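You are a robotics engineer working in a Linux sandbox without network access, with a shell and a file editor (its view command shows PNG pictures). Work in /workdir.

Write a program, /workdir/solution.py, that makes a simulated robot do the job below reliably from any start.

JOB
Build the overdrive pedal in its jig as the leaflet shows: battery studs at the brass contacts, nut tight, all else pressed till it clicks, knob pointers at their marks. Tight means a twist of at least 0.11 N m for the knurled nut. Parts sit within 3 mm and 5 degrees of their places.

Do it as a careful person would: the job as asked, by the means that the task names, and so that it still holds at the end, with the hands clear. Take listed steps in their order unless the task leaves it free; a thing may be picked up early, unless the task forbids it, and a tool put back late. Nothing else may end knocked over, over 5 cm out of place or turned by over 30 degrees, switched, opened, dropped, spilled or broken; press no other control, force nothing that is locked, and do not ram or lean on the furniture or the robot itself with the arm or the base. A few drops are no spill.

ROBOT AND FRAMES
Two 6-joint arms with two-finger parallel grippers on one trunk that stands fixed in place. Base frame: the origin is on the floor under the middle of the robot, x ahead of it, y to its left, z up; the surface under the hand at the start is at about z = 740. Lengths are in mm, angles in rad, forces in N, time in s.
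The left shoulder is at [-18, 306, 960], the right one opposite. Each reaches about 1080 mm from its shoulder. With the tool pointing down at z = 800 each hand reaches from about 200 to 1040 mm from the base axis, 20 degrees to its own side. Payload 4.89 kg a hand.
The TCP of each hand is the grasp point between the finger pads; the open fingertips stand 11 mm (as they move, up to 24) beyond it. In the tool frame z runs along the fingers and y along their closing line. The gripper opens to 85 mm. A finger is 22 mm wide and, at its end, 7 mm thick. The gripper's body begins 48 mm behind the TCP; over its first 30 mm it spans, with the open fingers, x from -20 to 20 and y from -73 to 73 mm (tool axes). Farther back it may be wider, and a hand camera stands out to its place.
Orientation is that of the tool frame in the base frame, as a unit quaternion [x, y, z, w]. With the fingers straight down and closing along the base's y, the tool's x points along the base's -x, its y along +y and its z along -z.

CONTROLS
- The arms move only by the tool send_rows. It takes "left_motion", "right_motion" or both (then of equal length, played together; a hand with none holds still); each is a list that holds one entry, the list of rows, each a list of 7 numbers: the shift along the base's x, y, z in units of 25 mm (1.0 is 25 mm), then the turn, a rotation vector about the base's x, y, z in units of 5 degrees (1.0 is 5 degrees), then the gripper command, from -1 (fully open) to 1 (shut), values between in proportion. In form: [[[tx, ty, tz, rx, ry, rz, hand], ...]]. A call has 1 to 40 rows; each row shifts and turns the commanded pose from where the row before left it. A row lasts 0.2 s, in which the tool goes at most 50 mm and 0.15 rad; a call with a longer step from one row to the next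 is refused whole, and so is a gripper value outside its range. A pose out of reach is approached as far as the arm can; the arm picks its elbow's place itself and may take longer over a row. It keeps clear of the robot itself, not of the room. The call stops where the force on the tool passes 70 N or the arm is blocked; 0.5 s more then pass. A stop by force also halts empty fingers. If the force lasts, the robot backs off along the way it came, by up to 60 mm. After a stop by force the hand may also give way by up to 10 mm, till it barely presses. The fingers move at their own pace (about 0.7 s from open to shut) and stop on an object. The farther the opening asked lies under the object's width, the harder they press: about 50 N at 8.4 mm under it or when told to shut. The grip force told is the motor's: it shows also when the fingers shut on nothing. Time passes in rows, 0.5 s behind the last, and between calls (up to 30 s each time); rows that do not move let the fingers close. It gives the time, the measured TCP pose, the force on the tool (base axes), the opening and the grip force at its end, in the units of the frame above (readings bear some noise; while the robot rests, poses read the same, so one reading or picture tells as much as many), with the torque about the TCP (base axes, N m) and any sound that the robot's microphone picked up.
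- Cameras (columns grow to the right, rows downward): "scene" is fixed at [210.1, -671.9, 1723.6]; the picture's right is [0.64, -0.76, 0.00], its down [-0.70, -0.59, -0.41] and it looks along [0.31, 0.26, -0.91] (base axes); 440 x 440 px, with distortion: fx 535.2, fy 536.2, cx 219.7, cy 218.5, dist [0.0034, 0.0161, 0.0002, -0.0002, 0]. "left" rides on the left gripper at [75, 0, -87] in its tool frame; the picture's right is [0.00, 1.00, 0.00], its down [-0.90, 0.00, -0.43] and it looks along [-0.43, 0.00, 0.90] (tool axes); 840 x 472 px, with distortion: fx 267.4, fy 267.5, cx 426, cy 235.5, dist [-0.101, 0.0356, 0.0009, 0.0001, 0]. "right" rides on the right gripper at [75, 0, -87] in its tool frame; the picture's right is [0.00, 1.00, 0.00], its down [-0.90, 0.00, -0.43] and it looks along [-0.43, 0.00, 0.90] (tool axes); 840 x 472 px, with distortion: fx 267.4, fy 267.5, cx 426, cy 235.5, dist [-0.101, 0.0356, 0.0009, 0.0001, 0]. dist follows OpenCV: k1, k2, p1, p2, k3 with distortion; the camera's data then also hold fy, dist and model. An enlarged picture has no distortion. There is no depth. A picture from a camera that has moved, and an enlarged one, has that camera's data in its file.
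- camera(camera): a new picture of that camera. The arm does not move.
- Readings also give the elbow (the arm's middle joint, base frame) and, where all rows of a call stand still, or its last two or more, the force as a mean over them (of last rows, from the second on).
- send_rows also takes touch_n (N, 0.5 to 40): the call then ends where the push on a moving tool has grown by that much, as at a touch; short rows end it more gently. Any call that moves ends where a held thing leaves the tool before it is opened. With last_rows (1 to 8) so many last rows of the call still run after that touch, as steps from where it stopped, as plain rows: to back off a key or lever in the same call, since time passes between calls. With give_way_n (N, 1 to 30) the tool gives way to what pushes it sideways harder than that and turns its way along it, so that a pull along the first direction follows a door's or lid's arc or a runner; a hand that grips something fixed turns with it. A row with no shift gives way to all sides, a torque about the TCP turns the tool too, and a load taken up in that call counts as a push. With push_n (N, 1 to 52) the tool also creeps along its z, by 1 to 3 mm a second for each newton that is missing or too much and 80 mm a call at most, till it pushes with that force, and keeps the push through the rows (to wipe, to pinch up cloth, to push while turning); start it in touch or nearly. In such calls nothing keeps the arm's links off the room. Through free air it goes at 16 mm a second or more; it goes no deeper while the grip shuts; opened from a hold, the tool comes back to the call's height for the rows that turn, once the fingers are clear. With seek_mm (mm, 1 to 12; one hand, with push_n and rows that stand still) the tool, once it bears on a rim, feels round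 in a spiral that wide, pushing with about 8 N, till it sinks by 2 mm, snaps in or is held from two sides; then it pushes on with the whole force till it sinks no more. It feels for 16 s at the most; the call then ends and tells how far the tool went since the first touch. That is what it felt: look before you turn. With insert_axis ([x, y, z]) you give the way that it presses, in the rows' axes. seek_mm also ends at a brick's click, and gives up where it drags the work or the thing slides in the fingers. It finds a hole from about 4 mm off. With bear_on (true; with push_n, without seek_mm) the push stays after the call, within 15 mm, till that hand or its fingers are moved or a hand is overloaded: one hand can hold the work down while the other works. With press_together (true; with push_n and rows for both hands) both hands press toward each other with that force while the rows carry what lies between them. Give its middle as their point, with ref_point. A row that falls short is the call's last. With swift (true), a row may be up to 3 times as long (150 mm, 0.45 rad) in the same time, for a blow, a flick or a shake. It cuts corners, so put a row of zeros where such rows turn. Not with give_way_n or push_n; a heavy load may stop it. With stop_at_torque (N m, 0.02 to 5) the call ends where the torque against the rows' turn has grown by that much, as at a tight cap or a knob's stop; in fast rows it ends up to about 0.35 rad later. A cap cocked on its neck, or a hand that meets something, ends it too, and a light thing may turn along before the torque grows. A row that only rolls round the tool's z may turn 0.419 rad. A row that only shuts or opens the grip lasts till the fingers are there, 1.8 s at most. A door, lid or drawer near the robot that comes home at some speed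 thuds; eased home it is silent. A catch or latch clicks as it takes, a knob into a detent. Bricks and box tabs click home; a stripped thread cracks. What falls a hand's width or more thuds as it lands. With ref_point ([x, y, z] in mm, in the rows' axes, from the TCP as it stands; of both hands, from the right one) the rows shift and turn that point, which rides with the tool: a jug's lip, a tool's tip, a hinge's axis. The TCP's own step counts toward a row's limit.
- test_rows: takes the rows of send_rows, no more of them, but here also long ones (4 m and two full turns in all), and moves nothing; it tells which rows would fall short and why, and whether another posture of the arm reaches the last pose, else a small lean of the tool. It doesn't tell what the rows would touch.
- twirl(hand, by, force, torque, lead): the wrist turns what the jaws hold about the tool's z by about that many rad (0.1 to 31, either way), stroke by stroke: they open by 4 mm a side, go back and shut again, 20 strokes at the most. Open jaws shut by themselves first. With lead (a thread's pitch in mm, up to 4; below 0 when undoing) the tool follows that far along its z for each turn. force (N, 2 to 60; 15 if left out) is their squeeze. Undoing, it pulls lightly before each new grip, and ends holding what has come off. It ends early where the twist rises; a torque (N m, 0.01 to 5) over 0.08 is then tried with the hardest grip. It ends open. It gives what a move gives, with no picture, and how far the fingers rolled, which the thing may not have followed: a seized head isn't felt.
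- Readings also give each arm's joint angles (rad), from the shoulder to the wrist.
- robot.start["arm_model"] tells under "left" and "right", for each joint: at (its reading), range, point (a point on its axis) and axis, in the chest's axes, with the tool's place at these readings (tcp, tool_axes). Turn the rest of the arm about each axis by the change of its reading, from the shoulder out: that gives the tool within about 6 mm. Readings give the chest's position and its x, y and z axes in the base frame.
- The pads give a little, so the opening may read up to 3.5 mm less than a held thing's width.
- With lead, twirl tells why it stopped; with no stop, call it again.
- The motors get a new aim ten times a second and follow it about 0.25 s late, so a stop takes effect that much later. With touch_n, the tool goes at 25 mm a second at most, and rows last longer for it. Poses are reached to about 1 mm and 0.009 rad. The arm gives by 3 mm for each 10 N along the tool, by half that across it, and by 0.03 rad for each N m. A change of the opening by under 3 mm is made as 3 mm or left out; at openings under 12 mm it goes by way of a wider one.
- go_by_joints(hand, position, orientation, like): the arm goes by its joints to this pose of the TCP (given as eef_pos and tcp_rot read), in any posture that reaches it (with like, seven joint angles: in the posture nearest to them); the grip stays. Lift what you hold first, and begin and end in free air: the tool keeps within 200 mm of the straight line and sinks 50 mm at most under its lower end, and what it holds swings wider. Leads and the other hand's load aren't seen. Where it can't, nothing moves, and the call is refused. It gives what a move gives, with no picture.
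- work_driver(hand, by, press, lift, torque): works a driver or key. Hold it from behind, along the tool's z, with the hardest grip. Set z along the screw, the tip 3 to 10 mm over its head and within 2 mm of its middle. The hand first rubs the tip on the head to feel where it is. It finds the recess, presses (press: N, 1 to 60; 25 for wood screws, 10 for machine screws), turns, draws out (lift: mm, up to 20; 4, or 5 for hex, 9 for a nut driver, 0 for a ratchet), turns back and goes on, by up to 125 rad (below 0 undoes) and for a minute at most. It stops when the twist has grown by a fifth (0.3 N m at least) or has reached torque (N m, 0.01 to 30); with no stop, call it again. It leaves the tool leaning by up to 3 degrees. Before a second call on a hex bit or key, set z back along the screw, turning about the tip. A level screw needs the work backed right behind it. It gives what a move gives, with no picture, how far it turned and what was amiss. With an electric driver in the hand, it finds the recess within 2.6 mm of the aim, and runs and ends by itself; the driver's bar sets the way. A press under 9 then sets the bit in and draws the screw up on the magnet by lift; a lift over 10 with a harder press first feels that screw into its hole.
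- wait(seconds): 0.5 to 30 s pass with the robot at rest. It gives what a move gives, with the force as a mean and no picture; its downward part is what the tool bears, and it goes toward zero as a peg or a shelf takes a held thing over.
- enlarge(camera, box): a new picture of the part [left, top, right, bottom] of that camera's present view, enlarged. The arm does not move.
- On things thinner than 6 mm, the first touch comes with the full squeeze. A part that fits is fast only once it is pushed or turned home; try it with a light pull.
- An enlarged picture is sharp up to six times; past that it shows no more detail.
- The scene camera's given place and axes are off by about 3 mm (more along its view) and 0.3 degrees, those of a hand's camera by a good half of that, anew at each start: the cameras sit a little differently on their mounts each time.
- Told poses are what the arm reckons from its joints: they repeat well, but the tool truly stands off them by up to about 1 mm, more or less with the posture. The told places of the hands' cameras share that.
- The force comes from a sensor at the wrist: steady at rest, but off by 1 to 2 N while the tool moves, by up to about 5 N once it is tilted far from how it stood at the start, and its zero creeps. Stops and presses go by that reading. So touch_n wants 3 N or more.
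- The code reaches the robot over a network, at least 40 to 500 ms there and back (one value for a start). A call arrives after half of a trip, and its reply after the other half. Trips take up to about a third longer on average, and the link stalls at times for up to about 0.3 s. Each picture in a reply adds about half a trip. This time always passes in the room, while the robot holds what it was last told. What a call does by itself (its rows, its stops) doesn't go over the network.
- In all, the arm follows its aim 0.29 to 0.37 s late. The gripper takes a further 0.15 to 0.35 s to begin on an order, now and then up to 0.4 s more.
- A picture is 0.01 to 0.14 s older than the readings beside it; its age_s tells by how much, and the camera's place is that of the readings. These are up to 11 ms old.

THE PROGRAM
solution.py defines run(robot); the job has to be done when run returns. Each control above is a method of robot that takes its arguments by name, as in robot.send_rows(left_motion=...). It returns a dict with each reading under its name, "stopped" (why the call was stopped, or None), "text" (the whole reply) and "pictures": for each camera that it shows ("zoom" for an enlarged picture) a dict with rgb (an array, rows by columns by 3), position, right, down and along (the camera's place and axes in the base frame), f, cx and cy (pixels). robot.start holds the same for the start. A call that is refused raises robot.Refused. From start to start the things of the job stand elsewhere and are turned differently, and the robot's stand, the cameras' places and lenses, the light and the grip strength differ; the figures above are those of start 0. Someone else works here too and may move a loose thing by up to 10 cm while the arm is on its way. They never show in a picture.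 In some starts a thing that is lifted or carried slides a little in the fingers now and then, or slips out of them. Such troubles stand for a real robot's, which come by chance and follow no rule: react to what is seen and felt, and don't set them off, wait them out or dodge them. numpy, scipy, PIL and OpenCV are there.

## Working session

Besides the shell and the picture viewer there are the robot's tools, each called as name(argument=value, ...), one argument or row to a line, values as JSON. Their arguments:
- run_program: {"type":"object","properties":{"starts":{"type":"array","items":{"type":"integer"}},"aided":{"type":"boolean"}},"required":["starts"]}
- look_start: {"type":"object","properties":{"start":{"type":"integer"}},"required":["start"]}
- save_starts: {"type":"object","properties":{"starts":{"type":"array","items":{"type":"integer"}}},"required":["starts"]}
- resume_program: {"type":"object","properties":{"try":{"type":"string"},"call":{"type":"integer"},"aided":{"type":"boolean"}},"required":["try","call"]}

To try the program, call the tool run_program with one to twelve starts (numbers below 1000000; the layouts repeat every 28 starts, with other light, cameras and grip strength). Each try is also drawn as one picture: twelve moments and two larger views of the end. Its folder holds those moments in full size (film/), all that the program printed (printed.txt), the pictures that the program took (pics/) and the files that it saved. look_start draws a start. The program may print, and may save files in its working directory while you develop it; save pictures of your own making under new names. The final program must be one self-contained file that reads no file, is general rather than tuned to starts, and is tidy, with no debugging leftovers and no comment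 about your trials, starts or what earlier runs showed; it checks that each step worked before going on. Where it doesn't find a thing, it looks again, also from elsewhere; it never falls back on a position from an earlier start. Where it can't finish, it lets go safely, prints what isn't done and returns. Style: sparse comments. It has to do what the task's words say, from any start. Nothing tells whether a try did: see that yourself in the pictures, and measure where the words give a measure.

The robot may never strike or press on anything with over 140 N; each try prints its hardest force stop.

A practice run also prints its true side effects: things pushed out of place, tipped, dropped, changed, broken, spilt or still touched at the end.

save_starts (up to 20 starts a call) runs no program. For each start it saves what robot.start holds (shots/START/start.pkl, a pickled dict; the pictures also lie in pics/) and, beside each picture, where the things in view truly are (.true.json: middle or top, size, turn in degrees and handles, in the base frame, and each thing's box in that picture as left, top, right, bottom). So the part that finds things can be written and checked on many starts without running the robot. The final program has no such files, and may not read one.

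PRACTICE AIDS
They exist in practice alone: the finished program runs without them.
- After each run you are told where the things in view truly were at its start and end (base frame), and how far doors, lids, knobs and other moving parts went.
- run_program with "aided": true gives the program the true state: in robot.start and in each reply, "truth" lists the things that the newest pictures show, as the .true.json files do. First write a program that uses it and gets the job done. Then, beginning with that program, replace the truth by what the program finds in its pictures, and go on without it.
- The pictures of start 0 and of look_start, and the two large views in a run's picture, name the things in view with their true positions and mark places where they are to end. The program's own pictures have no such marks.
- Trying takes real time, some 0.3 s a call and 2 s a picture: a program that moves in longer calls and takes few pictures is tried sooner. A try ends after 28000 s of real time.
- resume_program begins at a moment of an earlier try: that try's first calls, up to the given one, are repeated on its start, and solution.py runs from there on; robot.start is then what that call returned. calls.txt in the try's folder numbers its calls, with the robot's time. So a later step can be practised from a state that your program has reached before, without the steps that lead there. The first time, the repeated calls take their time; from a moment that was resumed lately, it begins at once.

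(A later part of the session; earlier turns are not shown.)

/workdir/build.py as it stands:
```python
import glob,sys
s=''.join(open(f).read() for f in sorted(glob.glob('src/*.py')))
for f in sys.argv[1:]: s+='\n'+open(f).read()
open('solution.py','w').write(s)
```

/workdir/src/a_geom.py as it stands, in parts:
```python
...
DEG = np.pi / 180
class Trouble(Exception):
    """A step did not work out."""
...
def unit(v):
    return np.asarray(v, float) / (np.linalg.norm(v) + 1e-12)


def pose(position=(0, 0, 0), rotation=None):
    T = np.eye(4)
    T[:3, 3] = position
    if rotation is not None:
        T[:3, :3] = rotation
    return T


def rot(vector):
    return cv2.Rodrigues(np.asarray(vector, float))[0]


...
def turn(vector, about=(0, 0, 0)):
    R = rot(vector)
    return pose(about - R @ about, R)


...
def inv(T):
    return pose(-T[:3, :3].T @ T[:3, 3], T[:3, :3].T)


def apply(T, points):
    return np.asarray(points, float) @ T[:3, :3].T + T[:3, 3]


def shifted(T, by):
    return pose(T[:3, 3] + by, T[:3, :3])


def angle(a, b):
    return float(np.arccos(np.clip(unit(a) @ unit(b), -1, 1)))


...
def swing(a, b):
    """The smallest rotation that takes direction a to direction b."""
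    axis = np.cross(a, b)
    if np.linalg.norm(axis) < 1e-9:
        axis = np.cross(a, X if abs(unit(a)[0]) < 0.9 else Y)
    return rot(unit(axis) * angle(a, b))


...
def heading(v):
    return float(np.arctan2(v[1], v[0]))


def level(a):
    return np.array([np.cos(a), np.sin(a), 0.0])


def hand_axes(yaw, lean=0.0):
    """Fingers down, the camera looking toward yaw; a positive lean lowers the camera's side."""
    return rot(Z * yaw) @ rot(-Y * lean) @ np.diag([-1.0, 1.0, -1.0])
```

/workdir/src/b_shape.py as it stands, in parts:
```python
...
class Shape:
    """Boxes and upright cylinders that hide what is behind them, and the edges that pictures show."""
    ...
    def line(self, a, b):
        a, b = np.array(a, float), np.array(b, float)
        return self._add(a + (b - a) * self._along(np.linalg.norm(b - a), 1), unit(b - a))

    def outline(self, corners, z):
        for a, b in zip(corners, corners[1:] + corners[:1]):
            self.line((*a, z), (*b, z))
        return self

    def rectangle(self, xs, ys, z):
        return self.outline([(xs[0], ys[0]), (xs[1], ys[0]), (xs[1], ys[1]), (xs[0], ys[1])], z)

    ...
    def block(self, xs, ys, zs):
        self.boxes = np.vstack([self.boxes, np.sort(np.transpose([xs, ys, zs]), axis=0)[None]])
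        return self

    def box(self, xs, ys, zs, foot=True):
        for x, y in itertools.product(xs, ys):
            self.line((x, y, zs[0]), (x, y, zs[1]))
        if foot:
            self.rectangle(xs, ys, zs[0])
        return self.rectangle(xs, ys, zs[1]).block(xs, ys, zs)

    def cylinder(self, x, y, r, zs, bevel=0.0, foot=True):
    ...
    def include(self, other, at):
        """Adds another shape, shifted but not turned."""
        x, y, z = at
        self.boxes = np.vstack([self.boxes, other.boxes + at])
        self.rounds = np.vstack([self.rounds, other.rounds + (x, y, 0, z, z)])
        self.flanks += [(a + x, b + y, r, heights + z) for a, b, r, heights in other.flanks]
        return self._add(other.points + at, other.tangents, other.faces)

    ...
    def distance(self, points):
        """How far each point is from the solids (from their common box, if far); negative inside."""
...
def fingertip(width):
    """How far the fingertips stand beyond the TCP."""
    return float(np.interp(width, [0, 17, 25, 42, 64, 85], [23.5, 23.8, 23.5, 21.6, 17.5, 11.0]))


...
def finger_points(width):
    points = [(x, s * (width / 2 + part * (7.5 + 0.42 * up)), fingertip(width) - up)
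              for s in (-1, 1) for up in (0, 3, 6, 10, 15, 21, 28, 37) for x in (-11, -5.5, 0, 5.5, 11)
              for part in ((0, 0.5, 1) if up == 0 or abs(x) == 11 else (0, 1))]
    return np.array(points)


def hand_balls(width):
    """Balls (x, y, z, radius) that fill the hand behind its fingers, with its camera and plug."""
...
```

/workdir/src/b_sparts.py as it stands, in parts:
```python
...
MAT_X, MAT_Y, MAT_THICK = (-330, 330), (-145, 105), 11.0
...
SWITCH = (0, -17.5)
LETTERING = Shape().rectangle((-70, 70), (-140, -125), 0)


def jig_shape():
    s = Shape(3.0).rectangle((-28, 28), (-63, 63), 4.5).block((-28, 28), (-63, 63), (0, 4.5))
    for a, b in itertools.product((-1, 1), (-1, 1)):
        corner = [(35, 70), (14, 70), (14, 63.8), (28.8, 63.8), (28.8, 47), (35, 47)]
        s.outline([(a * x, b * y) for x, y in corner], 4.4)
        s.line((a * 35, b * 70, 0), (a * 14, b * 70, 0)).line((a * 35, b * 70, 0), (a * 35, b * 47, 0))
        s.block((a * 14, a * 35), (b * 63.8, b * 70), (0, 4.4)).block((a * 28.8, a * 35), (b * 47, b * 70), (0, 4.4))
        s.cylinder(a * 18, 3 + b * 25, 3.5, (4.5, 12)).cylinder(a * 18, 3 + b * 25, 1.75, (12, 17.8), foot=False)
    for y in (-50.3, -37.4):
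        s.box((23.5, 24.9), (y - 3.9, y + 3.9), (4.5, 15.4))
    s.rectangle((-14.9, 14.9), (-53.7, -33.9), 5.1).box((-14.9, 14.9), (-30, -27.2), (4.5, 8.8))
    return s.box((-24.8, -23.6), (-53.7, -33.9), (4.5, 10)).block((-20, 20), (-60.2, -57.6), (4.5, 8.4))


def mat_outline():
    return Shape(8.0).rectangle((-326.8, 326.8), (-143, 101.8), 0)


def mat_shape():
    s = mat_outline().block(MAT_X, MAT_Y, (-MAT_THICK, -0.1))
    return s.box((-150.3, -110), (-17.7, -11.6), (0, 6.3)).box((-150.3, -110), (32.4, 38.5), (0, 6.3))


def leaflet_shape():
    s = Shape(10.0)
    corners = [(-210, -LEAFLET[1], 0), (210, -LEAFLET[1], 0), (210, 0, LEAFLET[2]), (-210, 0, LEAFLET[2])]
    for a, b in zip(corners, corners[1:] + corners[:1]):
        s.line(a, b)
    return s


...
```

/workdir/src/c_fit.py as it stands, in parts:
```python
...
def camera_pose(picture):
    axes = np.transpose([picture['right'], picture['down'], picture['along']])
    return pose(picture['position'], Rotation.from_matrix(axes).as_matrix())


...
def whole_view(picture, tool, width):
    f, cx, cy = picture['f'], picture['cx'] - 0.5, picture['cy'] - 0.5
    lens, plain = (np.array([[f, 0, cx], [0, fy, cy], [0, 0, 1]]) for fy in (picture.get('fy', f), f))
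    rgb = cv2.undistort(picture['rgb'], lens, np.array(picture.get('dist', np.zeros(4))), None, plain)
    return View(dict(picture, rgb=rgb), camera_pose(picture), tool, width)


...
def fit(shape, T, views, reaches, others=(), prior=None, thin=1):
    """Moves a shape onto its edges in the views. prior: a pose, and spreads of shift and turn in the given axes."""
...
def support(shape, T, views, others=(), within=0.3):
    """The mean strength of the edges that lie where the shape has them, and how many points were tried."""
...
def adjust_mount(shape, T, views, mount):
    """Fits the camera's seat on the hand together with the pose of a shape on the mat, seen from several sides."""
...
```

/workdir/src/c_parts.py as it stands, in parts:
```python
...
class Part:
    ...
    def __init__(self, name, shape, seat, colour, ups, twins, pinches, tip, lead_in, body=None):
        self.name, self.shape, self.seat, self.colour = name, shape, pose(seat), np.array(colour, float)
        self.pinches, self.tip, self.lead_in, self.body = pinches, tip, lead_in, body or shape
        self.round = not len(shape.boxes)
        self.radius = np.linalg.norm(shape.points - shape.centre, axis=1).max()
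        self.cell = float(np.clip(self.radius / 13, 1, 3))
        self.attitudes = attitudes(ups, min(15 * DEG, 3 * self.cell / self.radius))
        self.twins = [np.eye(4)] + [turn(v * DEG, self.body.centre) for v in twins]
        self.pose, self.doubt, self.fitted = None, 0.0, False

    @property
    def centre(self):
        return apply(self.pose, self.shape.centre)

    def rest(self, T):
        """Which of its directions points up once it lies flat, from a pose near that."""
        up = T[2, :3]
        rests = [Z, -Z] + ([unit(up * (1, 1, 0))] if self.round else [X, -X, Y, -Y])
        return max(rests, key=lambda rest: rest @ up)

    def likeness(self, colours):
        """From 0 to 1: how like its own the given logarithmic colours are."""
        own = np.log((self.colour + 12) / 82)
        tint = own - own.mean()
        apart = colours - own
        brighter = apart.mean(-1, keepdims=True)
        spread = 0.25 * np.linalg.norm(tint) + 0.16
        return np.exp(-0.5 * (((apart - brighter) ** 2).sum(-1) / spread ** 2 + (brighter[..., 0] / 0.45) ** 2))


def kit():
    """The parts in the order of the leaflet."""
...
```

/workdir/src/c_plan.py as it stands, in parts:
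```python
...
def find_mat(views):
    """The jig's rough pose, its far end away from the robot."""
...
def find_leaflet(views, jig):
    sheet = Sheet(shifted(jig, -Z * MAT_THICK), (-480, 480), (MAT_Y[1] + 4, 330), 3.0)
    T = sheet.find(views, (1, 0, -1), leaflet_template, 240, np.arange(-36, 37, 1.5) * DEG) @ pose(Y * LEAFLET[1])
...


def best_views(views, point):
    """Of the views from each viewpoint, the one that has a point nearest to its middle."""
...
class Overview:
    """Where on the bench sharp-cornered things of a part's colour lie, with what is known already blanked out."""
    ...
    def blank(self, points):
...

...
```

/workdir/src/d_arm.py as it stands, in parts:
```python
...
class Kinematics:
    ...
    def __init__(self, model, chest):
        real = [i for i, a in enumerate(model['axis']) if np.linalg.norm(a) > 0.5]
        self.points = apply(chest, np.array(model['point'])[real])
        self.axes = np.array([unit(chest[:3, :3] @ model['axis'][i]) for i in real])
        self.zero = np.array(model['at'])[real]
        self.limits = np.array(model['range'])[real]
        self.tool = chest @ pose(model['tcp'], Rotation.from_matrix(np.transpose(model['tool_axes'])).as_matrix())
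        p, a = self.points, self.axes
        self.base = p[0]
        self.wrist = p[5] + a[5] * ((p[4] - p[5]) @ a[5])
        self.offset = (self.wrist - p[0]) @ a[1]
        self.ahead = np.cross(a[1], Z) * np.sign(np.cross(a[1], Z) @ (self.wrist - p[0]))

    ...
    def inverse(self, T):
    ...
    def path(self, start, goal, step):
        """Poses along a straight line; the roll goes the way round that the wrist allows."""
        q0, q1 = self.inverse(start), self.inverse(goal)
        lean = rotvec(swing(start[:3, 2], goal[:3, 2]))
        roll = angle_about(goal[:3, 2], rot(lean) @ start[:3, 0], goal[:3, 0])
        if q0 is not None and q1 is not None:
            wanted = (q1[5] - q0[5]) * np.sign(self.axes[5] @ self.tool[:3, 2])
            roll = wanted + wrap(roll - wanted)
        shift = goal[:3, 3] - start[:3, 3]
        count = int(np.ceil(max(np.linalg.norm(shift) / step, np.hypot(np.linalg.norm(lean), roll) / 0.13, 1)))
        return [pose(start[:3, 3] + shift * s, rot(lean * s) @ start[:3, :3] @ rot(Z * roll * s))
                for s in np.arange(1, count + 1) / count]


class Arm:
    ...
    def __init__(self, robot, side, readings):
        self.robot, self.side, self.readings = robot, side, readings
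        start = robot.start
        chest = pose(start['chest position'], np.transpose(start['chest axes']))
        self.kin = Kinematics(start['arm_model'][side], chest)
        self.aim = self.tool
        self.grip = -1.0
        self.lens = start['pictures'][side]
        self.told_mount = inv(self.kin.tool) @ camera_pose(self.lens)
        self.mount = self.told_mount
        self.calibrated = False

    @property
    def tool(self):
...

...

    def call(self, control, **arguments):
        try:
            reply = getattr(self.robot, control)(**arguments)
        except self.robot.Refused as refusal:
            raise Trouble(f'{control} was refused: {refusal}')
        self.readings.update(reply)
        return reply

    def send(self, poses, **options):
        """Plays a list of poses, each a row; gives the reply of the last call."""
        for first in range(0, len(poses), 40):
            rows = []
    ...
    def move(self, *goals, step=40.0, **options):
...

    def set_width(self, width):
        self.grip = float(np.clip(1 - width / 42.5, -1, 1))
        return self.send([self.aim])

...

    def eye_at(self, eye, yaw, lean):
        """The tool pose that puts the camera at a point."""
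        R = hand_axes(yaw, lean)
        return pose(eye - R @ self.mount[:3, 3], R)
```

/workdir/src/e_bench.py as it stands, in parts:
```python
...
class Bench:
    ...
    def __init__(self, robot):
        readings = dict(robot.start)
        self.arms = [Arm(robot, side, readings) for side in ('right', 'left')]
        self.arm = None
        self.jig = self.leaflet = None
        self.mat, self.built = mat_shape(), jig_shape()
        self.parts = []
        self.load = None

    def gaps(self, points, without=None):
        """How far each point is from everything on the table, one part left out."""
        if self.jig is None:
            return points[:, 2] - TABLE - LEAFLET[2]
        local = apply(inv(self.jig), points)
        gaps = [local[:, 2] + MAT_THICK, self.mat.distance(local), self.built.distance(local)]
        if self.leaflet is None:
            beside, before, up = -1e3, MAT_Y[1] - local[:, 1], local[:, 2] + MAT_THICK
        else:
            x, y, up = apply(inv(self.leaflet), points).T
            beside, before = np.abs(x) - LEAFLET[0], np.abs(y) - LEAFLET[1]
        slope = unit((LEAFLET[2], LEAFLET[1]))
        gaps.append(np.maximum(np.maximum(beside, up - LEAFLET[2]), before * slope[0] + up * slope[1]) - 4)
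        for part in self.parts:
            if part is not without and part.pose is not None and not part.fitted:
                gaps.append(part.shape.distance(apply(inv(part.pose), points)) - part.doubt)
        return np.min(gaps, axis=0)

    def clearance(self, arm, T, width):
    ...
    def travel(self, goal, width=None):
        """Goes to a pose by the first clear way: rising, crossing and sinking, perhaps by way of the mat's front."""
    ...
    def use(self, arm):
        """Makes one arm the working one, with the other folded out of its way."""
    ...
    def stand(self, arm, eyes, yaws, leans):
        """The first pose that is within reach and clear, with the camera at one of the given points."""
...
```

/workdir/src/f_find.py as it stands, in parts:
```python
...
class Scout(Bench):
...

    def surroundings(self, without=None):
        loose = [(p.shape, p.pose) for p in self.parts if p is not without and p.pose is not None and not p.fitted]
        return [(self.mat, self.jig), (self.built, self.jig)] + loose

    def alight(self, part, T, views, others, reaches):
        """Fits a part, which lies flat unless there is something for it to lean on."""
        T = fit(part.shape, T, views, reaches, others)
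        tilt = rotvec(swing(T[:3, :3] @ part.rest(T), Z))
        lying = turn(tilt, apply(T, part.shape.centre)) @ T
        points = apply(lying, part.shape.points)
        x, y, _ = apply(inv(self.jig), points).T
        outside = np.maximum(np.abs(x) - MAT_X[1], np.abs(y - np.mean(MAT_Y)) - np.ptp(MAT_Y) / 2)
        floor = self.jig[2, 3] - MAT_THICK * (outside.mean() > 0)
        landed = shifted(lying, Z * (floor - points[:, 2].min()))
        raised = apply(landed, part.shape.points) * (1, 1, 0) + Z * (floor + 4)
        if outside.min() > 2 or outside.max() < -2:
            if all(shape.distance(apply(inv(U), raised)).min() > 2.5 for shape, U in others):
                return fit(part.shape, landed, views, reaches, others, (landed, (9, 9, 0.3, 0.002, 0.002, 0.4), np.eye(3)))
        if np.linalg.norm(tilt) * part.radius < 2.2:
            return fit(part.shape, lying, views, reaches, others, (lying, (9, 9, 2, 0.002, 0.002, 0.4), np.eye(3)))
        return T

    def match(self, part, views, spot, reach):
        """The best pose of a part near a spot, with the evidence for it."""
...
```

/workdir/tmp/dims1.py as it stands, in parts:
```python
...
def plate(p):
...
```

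```bash
cd /workdir && python3 - <<'EOF'
s=open('src/b_sparts.py').read()
a=s.index('def jig_shape'); b=s.index('def mat_outline')
s=s[:a]+'''def plate_shape():
    s = Shape(3.0).rectangle((-28, 28), (-63, 63), 4.5).block((-28, 28), (-63, 63), (0, 4.5))
    for x, y in itertools.product((-18, 18), (-22, 28)):
        s.cylinder(x, y, 3.5, (4.5, 12)).cylinder(x, y, 1.75, (12, 17.8), foot=False)
    for y in (-50.3, -37.4):
        s.box((23.5, 24.9), (y - 3.9, y + 3.9), (4.5, 15.4))
    s.rectangle((-14.9, 14.9), (-53.7, -33.9), 5.1).box((-14.9, 14.9), (-30, -27.2), (4.5, 8.8))
    return s.box((-24.8, -23.6), (-53.7, -33.9), (4.5, 10)).block((-20, 20), (-60.2, -57.6), (4.5, 8.4))


def jig_shape():
    s = Shape(3.0)
    for a, b in itertools.product((-1, 1), (-1, 1)):
        corner = [(35, 70), (14, 70), (14, 63.8), (28.8, 63.8), (28.8, 47), (35, 47)]
        s.outline([(a * x, b * y) for x, y in corner], 4.4)
        s.line((a * 35, b * 70, 0), (a * 14, b * 70, 0)).line((a * 35, b * 70, 0), (a * 35, b * 47, 0))
        s.block((a * 14, a * 35), (b * 63.8, b * 70), (0, 4.4)).block((a * 28.8, a * 35), (b * 47, b * 70), (0, 4.4))
    return s


'''+s[b:]
s=s.replace("s = mat_outline().block(MAT_X, MAT_Y, (-MAT_THICK, -0.1))","s = mat_outline().block(MAT_X, MAT_Y, (-MAT_THICK, 0)).include(jig_shape(), (0, 0, 0))")
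open('src/b_sparts.py','w').write(s)

s=open('src/d_arm.py').read()
s=s.replace('''        self.calibrated = False
''','''        self.calibrated = False
        self.snaps = self.pops = 0
''')
s=s.replace('''        self.readings.update(reply)
        return reply
''','''        self.readings.update(reply)
        sounds = ' '.join(line for line in reply['text'].splitlines() if line.startswith('heard'))
        self.snaps += sounds.count('snap') + sounds.count('click')
        self.pops += sounds.count('pop')
        return reply
''')
s=s.replace('''    def set_width(self, width):
''','''    def trim(self, goal, within=0.45):
        """Repeats a short move till the hand stands where it should."""
        for _ in range(3):
            if np.linalg.norm((self.tool - goal)[:3, 3]) > within:
                self.move(goal)

    def push(self, force, rows=4):
        return self.send([self.aim] * rows, push_n=force)

    def roll(self, by, step=0.4, **options):
        count = int(np.ceil(abs(by) / step - 1e-6)) or 1
        return self.send([self.aim @ turn(Z * by * (i + 1) / count) for i in range(count)], **options)

    def set_width(self, width):
''')
s=s.replace('''    def call(self, control''','''    @property
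    def twist(self):
        """The torque against a clockwise roll."""
        return -float(self.tool[:3, 2] @ self.readings[self.side + '_moment'])

    @property
    def wrist(self):
        """The last joint's angle, growing with a clockwise roll."""
        return self.readings[self.side + '_joint angles'][-1] * self.kin.handed

    def call(self, control''')
s=s.replace('''        self.base = p[0]
''','''        self.base, self.handed = p[0], np.sign(a[5] @ self.tool[:3, 2])
''').replace("* np.sign(self.axes[5] @ self.tool[:3, 2])","* self.handed")
open('src/d_arm.py','w').write(s)

s=open('src/e_bench.py').read()
s=s.replace('''        self.jig = self.leaflet = None
        self.mat, self.built = mat_shape(), jig_shape()
        self.parts = []
''','''        self.jig = self.plate = self.leaflet = None
        self.mat, self.built = mat_shape(), plate_shape()
        self.parts = kit()
''')
s=s.replace("self.built.distance(local)]","self.built.distance(apply(inv(self.plate), points))]")
s=s.replace('''        for part in self.parts:
            if part is not without and part.pose is not None and not part.fitted:
                gaps.append(part.shape.distance(apply(inv(part.pose), points)) - part.doubt)
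        return np.min(gaps, axis=0)
''','''        gaps += [part.shape.distance(apply(inv(part.pose), points)) - part.doubt for part in self.loose(without)]
        return np.min(gaps, axis=0)
''').replace('''    def gaps(self''','''    def loose(self, without=None):
        return [part for part in self.parts if part is not without and part.pose is not None and not part.fitted]

    def gaps(self''')
open('src/e_bench.py','w').write(s)

s=open('src/f_find.py').read()
a=s.index('    def surroundings'); b=s.index('    def alight')
s=s[:a]+'''    def sweep(self, x, y=-180):
        """Pictures of the whole mat from high above a point of it."""
        arm, far = self.arm, heading(self.jig[:3, 1])
        eyes = [apply(self.jig, (x * share, y - back, 400)) for share in (1, 0.6, 0.2) for back in (0, 50, 100)]
        T = self.stand(arm, eyes, [far], (10, 20, 30))
        if T is None:
            raise Trouble('the mat is out of reach')
        self.travel(T, 85)
        return [arm.view(apply(self.jig, (*p, 0)), 135) for p in itertools.product((-300, 0, 300), (-105, 115))]

    def find_jig(self, start):
        """Finds the mat in the first pictures, or in new ones, and fits the jig on it; gives the pictures used."""
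        wide = [whole_view(start['pictures'][arm.side], arm.tool, arm.width) for arm in self.arms]
        wide.append(whole_view(start['pictures']['scene'], pose(Z * 9000), 0))
        shape = mat_shape().include(self.built, (0, 0, 0))
        for bearing in (0, -35, 35, -70, None):
            self.jig = self.plate = T = find_mat(wide)
            try:
                self.use(min(self.arms, key=lambda arm: np.linalg.norm(arm.kin.base - T[:3, 3])))
                views = self.sweep(-160)
                wide.append(self.arm.whole_view())
                for seen, reaches in ((wide[-1:], (30, 20, 12, 8)), (views, (6, 4, 2.5, 1.5))):
                    T = fit(shape, T, seen, reaches, prior=(T, (30, 30, 1, 0.002, 0.002, 0.2), np.eye(3)))
                if support(self.built, T, views, within=1.0)[0] > 0.25:
                    self.jig = self.plate = T
                    return views, wide[-1]
            except Trouble as trouble:
                print(f'looking for the jig: {trouble}')
            if bearing is not None:
                self.jig = None
                self.use(self.arms[bearing > 0])
                self.travel(pose(450 * level(bearing * DEG) + Z * 1120, hand_axes(bearing * DEG, 10 * DEG)))
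                wide.append(self.arm.whole_view())
        raise Trouble('the jig was not found')

    def calibrate(self):
        """Finds how the working arm's camera really sits, from three sides of the jig."""
        arm, far, views = self.arm, heading(self.jig[:3, 1]), []
        for yaw, eye in ((60, (110, -65, 180)), (0, (0, -30, 220)), (-60, (-110, -65, 180))):
            eyes = [apply(self.jig, eye) - back * level(far) for back in (0, 40, 80, 120)]
            T = self.stand(arm, eyes, [far + yaw * DEG, far + yaw * DEG / 2], (0, 10, 20, 30))
            if T is not None:
                self.travel(T, 85)
                views.append(arm.view(self.plate[:3, 3] + Z * self.built.centre[2], 90))
        if len(views) > 1:
            self.plate, arm.mount = adjust_mount(self.built, self.plate, views, arm.told_mount)
        arm.calibrated = True
        return views

    def take_up(self, arm):
        self.use(arm)
        if not arm.calibrated:
            self.calibrate()

    def look_round(self, start):
        views, first = self.find_jig(start)
        views += self.sweep(160)
        wide = [first, self.arm.whole_view()]
        self.leaflet = find_leaflet(wide, self.jig)
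        close = self.calibrate()
        for view in views + wide:
            view.camera = view.tool @ self.arm.mount
        prior = self.plate, (1, 1, 0.1, 0.001, 0.001, 0.02), np.eye(3)
        self.jig = fit(self.mat, self.plate, views + close, (4, 2.5, 1.5), prior=prior)
        self.leaflet = find_leaflet(wide, self.jig)
        self.locate(views)

    def survey(self, again=0):
        """Looks for all the loose parts anew, each time from other places."""
        places = [(-160, -180), (160, -180), (-230, -40), (230, -40), (-60, -60), (60, -260)]
        self.locate([view for k in (0, 1) for view in self.sweep(*places[(2 * again + k) % len(places)])])

    def locate(self, views):
        """Gives each loose part its likeliest pose in a set of pictures, the plainest parts first."""
        overview = Overview(views, self.jig)
        overview.blank(apply(self.jig, np.vstack([jig_shape().points, self.built.points])))
        overview.blank(apply(self.leaflet, leaflet_shape().points))
        for bar in BARS:
            overview.blank(apply(self.jig, list(itertools.product(*bar))))
        wanted = [part for part in self.parts if not part.fitted]
        for part in wanted:
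            part.pose = None
        for part in sorted(wanted, key=lambda p: (-(p.radius // 20), -p.colour.std(), -p.colour.mean())):
            best = 0.0
            for score, spot in overview.spots(part, 4):
                if part.pose is not None and best > 60 * score ** 2 * part.radius:
                    break
                seen = best_views(views, spot)
                if seen and all(np.linalg.norm((spot - miss)[:2]) > 12 for miss in part.misses):
                    weight, T = self.match(part, seen, spot, 6 + 0.35 * part.radius)
                    if score ** 2 * max(weight + 15, 1) > best and score > 0.015:
                        best, part.pose, part.doubt = score ** 2 * max(weight + 15, 1), T, 2.0
            if part.pose is not None:
                overview.blank(apply(part.pose, part.shape.points))

    def lookouts(self, arm, part):
        """Two poses that show a part from close by on either side."""
        centre, R, far = part.centre, part.pose[:3, :3], heading(self.jig[:3, 1])
        telling = R[:, 2] if abs(R[2, 2]) < 0.5 else R[:, 1] * (part.name == 'chip')
        yaws = far + np.array([0, 30, -30, 60, -60, 90, -90]) * DEG
        yaws = sorted(yaws, key=lambda yaw: abs(level(yaw) @ telling) > 0.55)
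        height = 160 + part.radius
        for lean, yaw in itertools.product((0, 12, 24, 36), yaws):
            eyes = [centre + rot(Z * yaw) @ (-50 - 2.5 * lean, side * 100, height) for side in (1, -1)]
            poses = [self.stand(arm, [eye], [yaw], [lean]) for eye in eyes]
            if all(T is not None for T in poses):
                return sorted(poses, key=lambda T: np.linalg.norm((T - arm.aim)[:3, 3]))
        return None

    def close_look(self, part):
        """Takes a part's pose from close by; tells whether it was there."""
        for arm in sorted(self.arms, key=lambda arm: arm is not self.arm):
            if self.lookouts(arm, part):
                self.take_up(arm)
                break
        else:
            return False
        views = []
        for T in self.lookouts(arm, part) or ():
            self.travel(T, 85)
            views.append(arm.view(part.centre, part.radius + part.doubt + 8))
        _, T = self.match(part, views, part.centre, 5 + part.doubt + part.cell)
        if support(part.shape, T, views, self.surroundings(part), 0.4)[0] < 0.38:
            return False
        part.pose, part.doubt, part.misses = T, 0.0, []
        return True

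    def inspect(self, part):
        """Makes sure of a part's pose, searching for it if it is not where it was."""
        for again in range(5):
            if part.pose is not None:
                if self.close_look(part):
                    return
                if again:
                    part.misses.append(part.centre)
            self.survey(again)
        raise Trouble('it was not found')

    def surroundings(self, without=None):
        return [(self.mat, self.jig), (self.built, self.plate)] + [(p.shape, p.pose) for p in self.loose(without)]

'''+s[b:]
open('src/f_find.py','w').write(s)

s=open('src/b_sparts.py').read()
s=s.replace("    return s.box((-150.3, -110), (-17.7, -11.6), (0, 6.3)).box((-150.3, -110), (32.4, 38.5), (0, 6.3))","    return s.box(*BARS[0]).box(*BARS[1])")
s=s.replace("LETTERING =","BARS = [((-150.3, -110), (y, y + 6.1), (0, 6.3)) for y in (-17.7, 32.4)]\nLETTERING =")
open('src/b_sparts.py','w').write(s)
s=open('src/c_parts.py').read()
s=s.replace("self.pose, self.doubt, self.fitted = None, 0.0, False","self.pose, self.doubt, self.misses, self.fitted = None, 0.0, [], False")
open('src/c_parts.py','w').write(s)
s=open('src/d_arm.py').read()
s=s.replace('''    def eye_at(''','''    def whole_view(self):
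        picture = self.call('camera', camera=self.side)['pictures'][self.side]
        return whole_view(picture, camera_pose(picture) @ inv(self.told_mount), self.width)

    def eye_at(''')
open('src/d_arm.py','w').write(s)
EOF
cat > src/g_grasp.py <<'EOF'
# ---------------------------------------------------------------- choosing grasps

class Grasp:
    """A way to hold a part: the arm, the tool's pose in the part's frame, and the openings before and in the grip."""

    def __init__(self, arm, closing, width, tip, approach):
        self.arm, self.width, self.opening = arm, width, width + 5
        axes = np.column_stack([np.cross(closing, approach), closing, approach])
        self.tool = pose(tip - approach * fingertip(width), axes)


def closings(part):
    """Each closing line of a part, both ways round, with the width, middle, half length and heights of its faces."""
    for degrees, width, middle, half, heights in part.pinches:
        if part.round:
            headings = heading(part.pose[2]) + np.arange(90, 450, 15) * DEG
        else:
            headings = np.array([degrees, degrees + 180]) * DEG
        for a in headings:
            yield level(a), width, np.array([*middle, 0.0]), half, heights


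def upward(T):
    """The steepest way up that slides between the pads."""
    return unit(Z - T[:3, 1] * T[2, 1])


def lying_low(points, up):
    return (points @ up).min()


class Planner(Scout):
    """Chooses how to take a part: straight to its seat, or first to a better place and attitude."""

    def __init__(self, robot):
        super().__init__(robot)
        self.random, self.setbacks = np.random.default_rng(0), 0

    def whim(self):
        """Noise for the scores, so that a plan that failed is not bound to be chosen again."""
        return self.random.normal() * min(self.setbacks, 3) * 0.5

    def room(self, arm, T, width, lift, margins=(3, 2, 1, 0)):
        """The widest margin that the fingers have around them at a pose, or None if the hand cannot be there."""
        if not (arm.kin.reaches(T) and arm.kin.reaches(shifted(T, upward(T) * lift))):
            return None
        balls = np.vstack([np.column_stack([apply(T, hand_balls(width)[:, :3]), hand_balls(width)[:, 3]]), arm.kin.balls(T)])
        if (self.gaps(balls[:, :3]) - balls[:, 3]).min() < 4:
            return None
        for margin in margins:
            opening = width + 4.5 + 2 * margin
            points = finger_points(opening) * (1 + 0.06 * margin, 1, 1) + Z * (fingertip(width) - fingertip(opening))
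            if self.gaps(apply(T, points)).min() > 0.5:
                return margin
        return None

    def to_seat(self, part, arm):
        """The best grasp from above that also has room at the seat, with the part's pose on the plate."""
        best = -np.inf, None
        for closing, width, middle, half, _ in closings(part):
            offsets = np.linspace(-1, 1, 7) * (0.6 * half if half > 10 else 4) if half else [0]
            for along, higher in itertools.product(offsets, (0, 1.5)):
                grasp = Grasp(arm, closing, width, middle + np.cross(Z, closing) * along + Z * (part.tip + higher), -Z)
                T = part.pose @ grasp.tool
                picking = self.room(arm, T, width, 50) if T[2, 2] < -0.5 else None
                if picking is None:
                    continue
                grasp.opening = width + 4.5 + 2 * picking
                for seat in part.seats(grasp):
                    U = self.plate @ seat @ grasp.tool
                    placing = self.room(arm, U, width, part.lead_in + 30)
                    if placing is not None:
                        rolls = [abs(arm.kin.inverse(V)[5] - arm.kin.inverse(W)[5]) for V, W in ((arm.aim, T), (T, U))]
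                        score = picking + 0.7 * placing - 0.08 * abs(along) - 0.4 * higher - 0.15 * sum(rolls) + self.whim()
                        best = max(best, (score, (grasp, seat)), key=lambda b: b[0])
        return best[1]

    def turnings(self, part, arm):
        """Grasps from any side, each with its worth and the direction of the part that is up when it is let go."""
        points, up = part.shape.points, part.pose[2, :3]
        across, deep = (g.ravel() for g in np.meshgrid(np.arange(-20, 20.1, 1), np.arange(-4, 20.1, 0.75)))
        found = []
        for closing, width, middle, half, heights in closings(part):
            side = np.cross(Z, closing)
            if abs(closing @ up) > 0.5:
                continue
            centre = middle + Z * np.mean(heights)
            face = np.array([side * s + Z * z for s in np.unique(np.linspace(-half, half, 7))
                             for z in np.linspace(-0.5, 0.5, 7 if half else 16) * np.ptp(heights)])
            goals = [(0, Z)] + ([(1, side), (1, -side)] if part.radius < 20 and up[2] < 0.5 else [])
            for a in np.arange(0, 360, 6) * DEG:
                approach = rot(closing * a) @ -Z
                if approach @ up > -0.3 or (part.radius > 20 and approach[2] > -0.75):
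                    continue
                wide = np.cross(closing, approach)
                tips = centre + across[:, None] * wide + deep[:, None] * approach
                held = (np.abs(face @ wide - across[:, None]) < 10.2) & (face @ approach < deep[:, None] - 0.7)
                count = held.sum(1, keepdims=True) + 1e-9
                hold = np.sqrt(12 * np.maximum(held @ face ** 2 / count - (held @ face / count) ** 2, 0).sum(1))
                for steps, goal in goals:
                    other = np.cross(closing, goal)
                    steady = np.arctan2(np.ptp(points @ other), np.ptp(points @ goal)) * 0.55 * (part.radius < 20)
                    for share in np.unique(np.linspace(-1, 1, 7) * (steady > 0)):
                        then = rot(closing * share * steady) @ goal
                        above = np.min([tips @ v - 11 * abs(wide @ v) - lying_low(points, v) for v in (up, then)], axis=0)
                        worth = np.where((above > 0.9) & (hold > 3.5), np.minimum(hold, 9) + 0.6 * np.minimum(above, 4), -99)
                        worth -= 0.03 * np.abs(across)
                        grasp = Grasp(arm, closing, width, tips[worth.argmax()], approach)
                        balls = hand_balls(width)
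                        low = (apply(grasp.tool, balls[:, :3]) @ then - balls[:, 3]).min() - lying_low(points, then)
                        if worth.max() > 0 and low > 4:
                            leans = angle(approach, -up) ** 2 + angle(approach, -then) ** 2
                            found.append((worth.max() - 20 * steps - 2.5 * share ** 2 - leans + self.whim(), grasp, then))
        return sorted(found, key=lambda f: -f[0])

    def free_spots(self, part):
        """Points of the mat with room around them for a part, those near the jig first."""
        spots = np.array(list(itertools.product(range(-270, 271, 30), range(-110, 71, 30), [0.0])))
        ring = np.array([level(a) * r + Z * z for a in np.arange(12) * np.pi / 6 for r in (0.3, 0.65, 1) for z in (0,)])
        ring = ring * (part.radius + 18) + Z * 6
        free = [self.gaps(apply(self.jig, spot + ring), part).min() > 5 for spot in spots]
        inside = (np.abs(spots[:, 0]) < MAT_X[1] - part.radius) & (np.abs(spots[:, 1] + 20) < 130 - part.radius)
        spots = spots[free & inside]
        order = np.linalg.norm(spots - (0, -80, 0), axis=1) + [30 * self.whim() for _ in spots]
        return apply(self.jig, spots[np.argsort(order)])

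    def landing(self, part, grasp, then, spots):
        """A pose on the mat, with the given direction up, in which the hand has room to leave the part."""
        R = swing(then, Z)
        first = heading((part.pose @ grasp.tool)[:3, 1]) - heading(R @ grasp.tool[:3, 1])
        for spot, step in itertools.product(spots, sorted(range(-5, 7), key=abs)):
            P = pose(spot, rot(Z * (first + step * 30 * DEG)) @ R)
            P = shifted(P, -(P[:3, :3] @ part.shape.centre) * (1, 1, 0) - Z * lying_low(part.shape.points, then))
            if self.room(grasp.arm, P @ grasp.tool, grasp.width, 60, (2,)) is not None:
                return P
        return None

    def to_mat(self, part, arm):
        """The best way to set a part down in the open and nearer to upright: its worth, the grasp and the new pose."""
        spots = [s for s in self.free_spots(part) if np.linalg.norm((s - arm.kin.base)[:2]) < 880][:8]
        hopeless = set()
        for worth, grasp, then in self.turnings(part, arm):
            lean = round(angle(grasp.tool[:3, 2], -then) * np.sign(grasp.tool[:3, 0] @ then) / (3 * DEG))
            picking = None if lean in hopeless else self.room(arm, part.pose @ grasp.tool, grasp.width, 50)
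            if picking is not None:
                grasp.opening = grasp.width + 4.5 + 2 * picking
                P = self.landing(part, grasp, then, spots)
                if P is not None:
                    return worth, grasp, P
                hopeless.add(lean)
        return None


EOF
python3 - <<'EOF'
s=open('/workdir/src/c_parts.py').read()
s=s.replace('''    def likeness''','''    def seats(self, grasp):
        """Its poses on the plate that all count as seated."""
        if self.name in ('nut', 'cap'):
            return [self.seat @ turn(Z * (a - heading(grasp.tool[:3, 1]))) for a in np.arange(4) * np.pi / 2]
        return [self.seat @ turn(Z * a) for a in ((0, np.pi) if self.name == 'chip' else (0,))]

    def likeness''')
open('/workdir/src/c_parts.py','w').write(s)
EOF
python3 build.py; head -40 tmp/all.txt | cut -c1-200; sed -n 1,60p shots/4/pics/000_scene.true.json | tr -d '\n ' | cut -c1-900
```

```text
== 0 [554.9, -80.3, 993.4] [0.0, 1.0, 0.0, 0.0] [310.1, -782.2, 1000.0] [0.0, 1.0, 0.001, 0.0] [ 210.1 -671.9 1723.6] [-0.1, 0.1, 960.0]
    block battery [463.0, -104.0, 759.0] [46.0, 26.0, 17.0] -81.0 0 [751.0, 768.0]
    circuit board [387.0, -255.0, 772.0] [46.0, 81.0, 43.0] -102.0 0 [751.0, 794.0]
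    amplifier chip [387.0, -319.0, 755.0] [20.0, 9.0, 9.0] -177.0 0 [751.0, 760.0]
    pedal cover [391.0, -409.0, 765.0] [56.0, 126.0, 28.0] -165.0 0 [751.0, 779.0]
    knurled nut [469.0, -572.0, 755.0] [25.0, 25.0, 9.0] -180.0 0 [751.0, 760.0]
    foot switch cap [597.0, -733.0, 757.0] [21.0, 21.0, 12.0] 104.0 0 [751.0, 763.0]
    red knob [566.0, -641.0, 759.0] [16.0, 16.0, 16.0] 105.0 0 [751.0, 767.0]
    yellow knob [533.0, -724.0, 759.0] [16.0, 16.0, 16.0] -20.0 0 [751.0, 767.0]
    blue knob [643.0, -629.0, 748.0] [16.0, 16.0, 16.0] 94.0 90 [738.0, 758.0]
    yellow kids t-shirt [712.0, 27.0, 767.0] None None None None
    pedal base plate [516.0, -421.0, 760.0] [56.0, 126.0, 18.0] -90.0 0 [751.0, 769.0]
    pedal kit board [496.0, -421.0, 749.0] [660.0, 250.0, 18.0] -90.0 0 [740.0, 758.0]
== 1 [469.7, -65.4, 1095.7] [-0.001, 1.0, 0.0, 0.0] [425.1, -452.5, 989.2] [-0.001, 1.0, 0.0, 0.0] [  238.7 -1347.   1724. ] [0.1, -0.0, 960.0]
    block battery [407.0, -189.0, 759.0] [46.0, 26.0, 17.0] 147.0 0 [751.0, 768.0]
    circuit board [343.0, -176.0, 772.0] [46.0, 81.0, 43.0] -178.0 0 [751.0, 794.0]
    amplifier chip [539.0, -538.0, 755.0] [20.0, 9.0, 9.0] 167.0 0 [751.0, 760.0]
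    pedal cover [347.0, -365.0, 765.0] [56.0, 126.0, 28.0] 12.0 0 [751.0, 779.0]
    knurled nut [340.0, -676.0, 755.0] [25.0, 25.0, 9.0] -156.0 0 [751.0, 760.0]
    foot switch cap [337.0, -797.0, 757.0] [21.0, 21.0, 12.0] -113.0 0 [751.0, 763.0]
    red knob [438.0, -649.0, 759.0] [16.0, 16.0, 16.0] 89.0 0 [751.0, 767.0]
    yellow knob [475.0, -723.0, 759.0] [16.0, 16.0, 16.0] 177.0 0 [751.0, 767.0]
    blue knob [552.0, -688.0, 759.0] [16.0, 16.0, 16.0] -91.0 0 [751.0, 767.0]
    pedal base plate [466.0, -471.0, 760.0] [56.0, 126.0, 18.0] -90.0 0 [751.0, 769.0]
    pedal kit board [446.0, -471.0, 749.0] [660.0, 250.0, 18.0] -90.0 0 [740.0, 758.0]
    pedal leaflet [754.0, -471.0, 873.0] [420.0, 193.0, 265.0] -80.0 0 [740.0, 1005.0]
    yellow kids t-shirt [662.0, -23.0, 767.0] None None None None
== 2 [465.2, -91.7, 1052.1] [-0.002, 1.0, -0.001, 0.0] [532.3, -554.1, 1022.9] [-0.001, 1.0, 0.0, 0.001] [  337.6 -1616.   1172.6] [-0.0, 0.1, 960.0]
    block battery [467.0, -225.0, 759.0] [46.0, 26.0, 17.0] 95.0 0 [751.0, 768.0]
    circuit board [543.0, -288.0, 779.0] [46.0, 81.0, 43.0] 143.0 9 [751.0, 807.0]
    amplifier chip [548.0, -372.0, 755.0] [20.0, 9.0, 9.0] -163.0 0 [751.0, 760.0]
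    pedal cover [411.0, -467.0, 763.0] [56.0, 126.0, 28.0] -164.0 12 [740.0, 785.0]
    knurled nut [429.0, -646.0, 755.0] [25.0, 25.0, 9.0] -170.0 0 [751.0, 760.0]
    foot switch cap [634.0, -723.0, 757.0] [21.0, 21.0, 12.0] -39.0 0 [751.0, 763.0]
    red knob [503.0, -522.0, 759.0] [16.0, 16.0, 16.0] -65.0 0 [751.0, 767.0]
    yellow knob [556.0, -691.0, 759.0] [16.0, 16.0, 16.0] -130.0 0 [751.0, 767.0]
    blue knob [578.0, -544.0, 759.0] [16.0, 16.0, 16.0] -161.0 0 [751.0, 767.0]
    pedal base plate [566.0, -421.0, 760.0] [56.0, 126.0, 18.0] -90.0 0 [751.0, 769.0]
    pedal kit board [546.0, -421.0, 749.0] [660.0, 250.0, 18.0] -90.0 0 [740.0, 758.0]
    pedal leaflet [849.0, -377.0, 873.0] [420.0, 193.0, 265.0] -72.0 0 [740.0, 1005.0]
{"time_s":0.0,"things":[{"name":"blockbattery","centre":[508.0,136.0,759.0],"size":[46.0,26.0,17.0],"yaw":-70.0,"tilt":0,"foot_top_z":[751.0,768.0],"box":[198,155,211,172]},{"name":"circuitboard","centre":[697.0,101.0,778.0],"size":[46.0,81.0,43.0],"yaw":-7.0,"tilt":7,"foot_top_z":[751.0,806.0],"box":[241,178,275,210]},{"name":"amplifierchip","centre":[683.0,-213.0,744.0],"size":[20.0,9.0,9.0],"yaw":-52.0,"tilt":90,"foot_top_z":[740.0,749.0],"box":[181,282,186,292]},{"name":"pedalcover","centre":[864.0,-120.0,765.0],"size":[56.0,126.0,28.0],"yaw":-49.0,"tilt":0,"foot_top_z":[751.0,779.0],"box":[247,269,315,307]},{"name":"knurlednut","centre":[761.0,-184.0,755.0],"size":[25.0,25.0,9.0],"yaw":-136.0,"tilt":0,"foot_top_z":[751.0,760.0],"box":[216,284,228,297]},{"name":"footswitchcap","centre":[998.0,-234.0,757.0],"size":[21.0,21.0,12.0],"yaw":-104.0,"tilt":0,"foot_top_z":[751.0,763.0],"box"
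```

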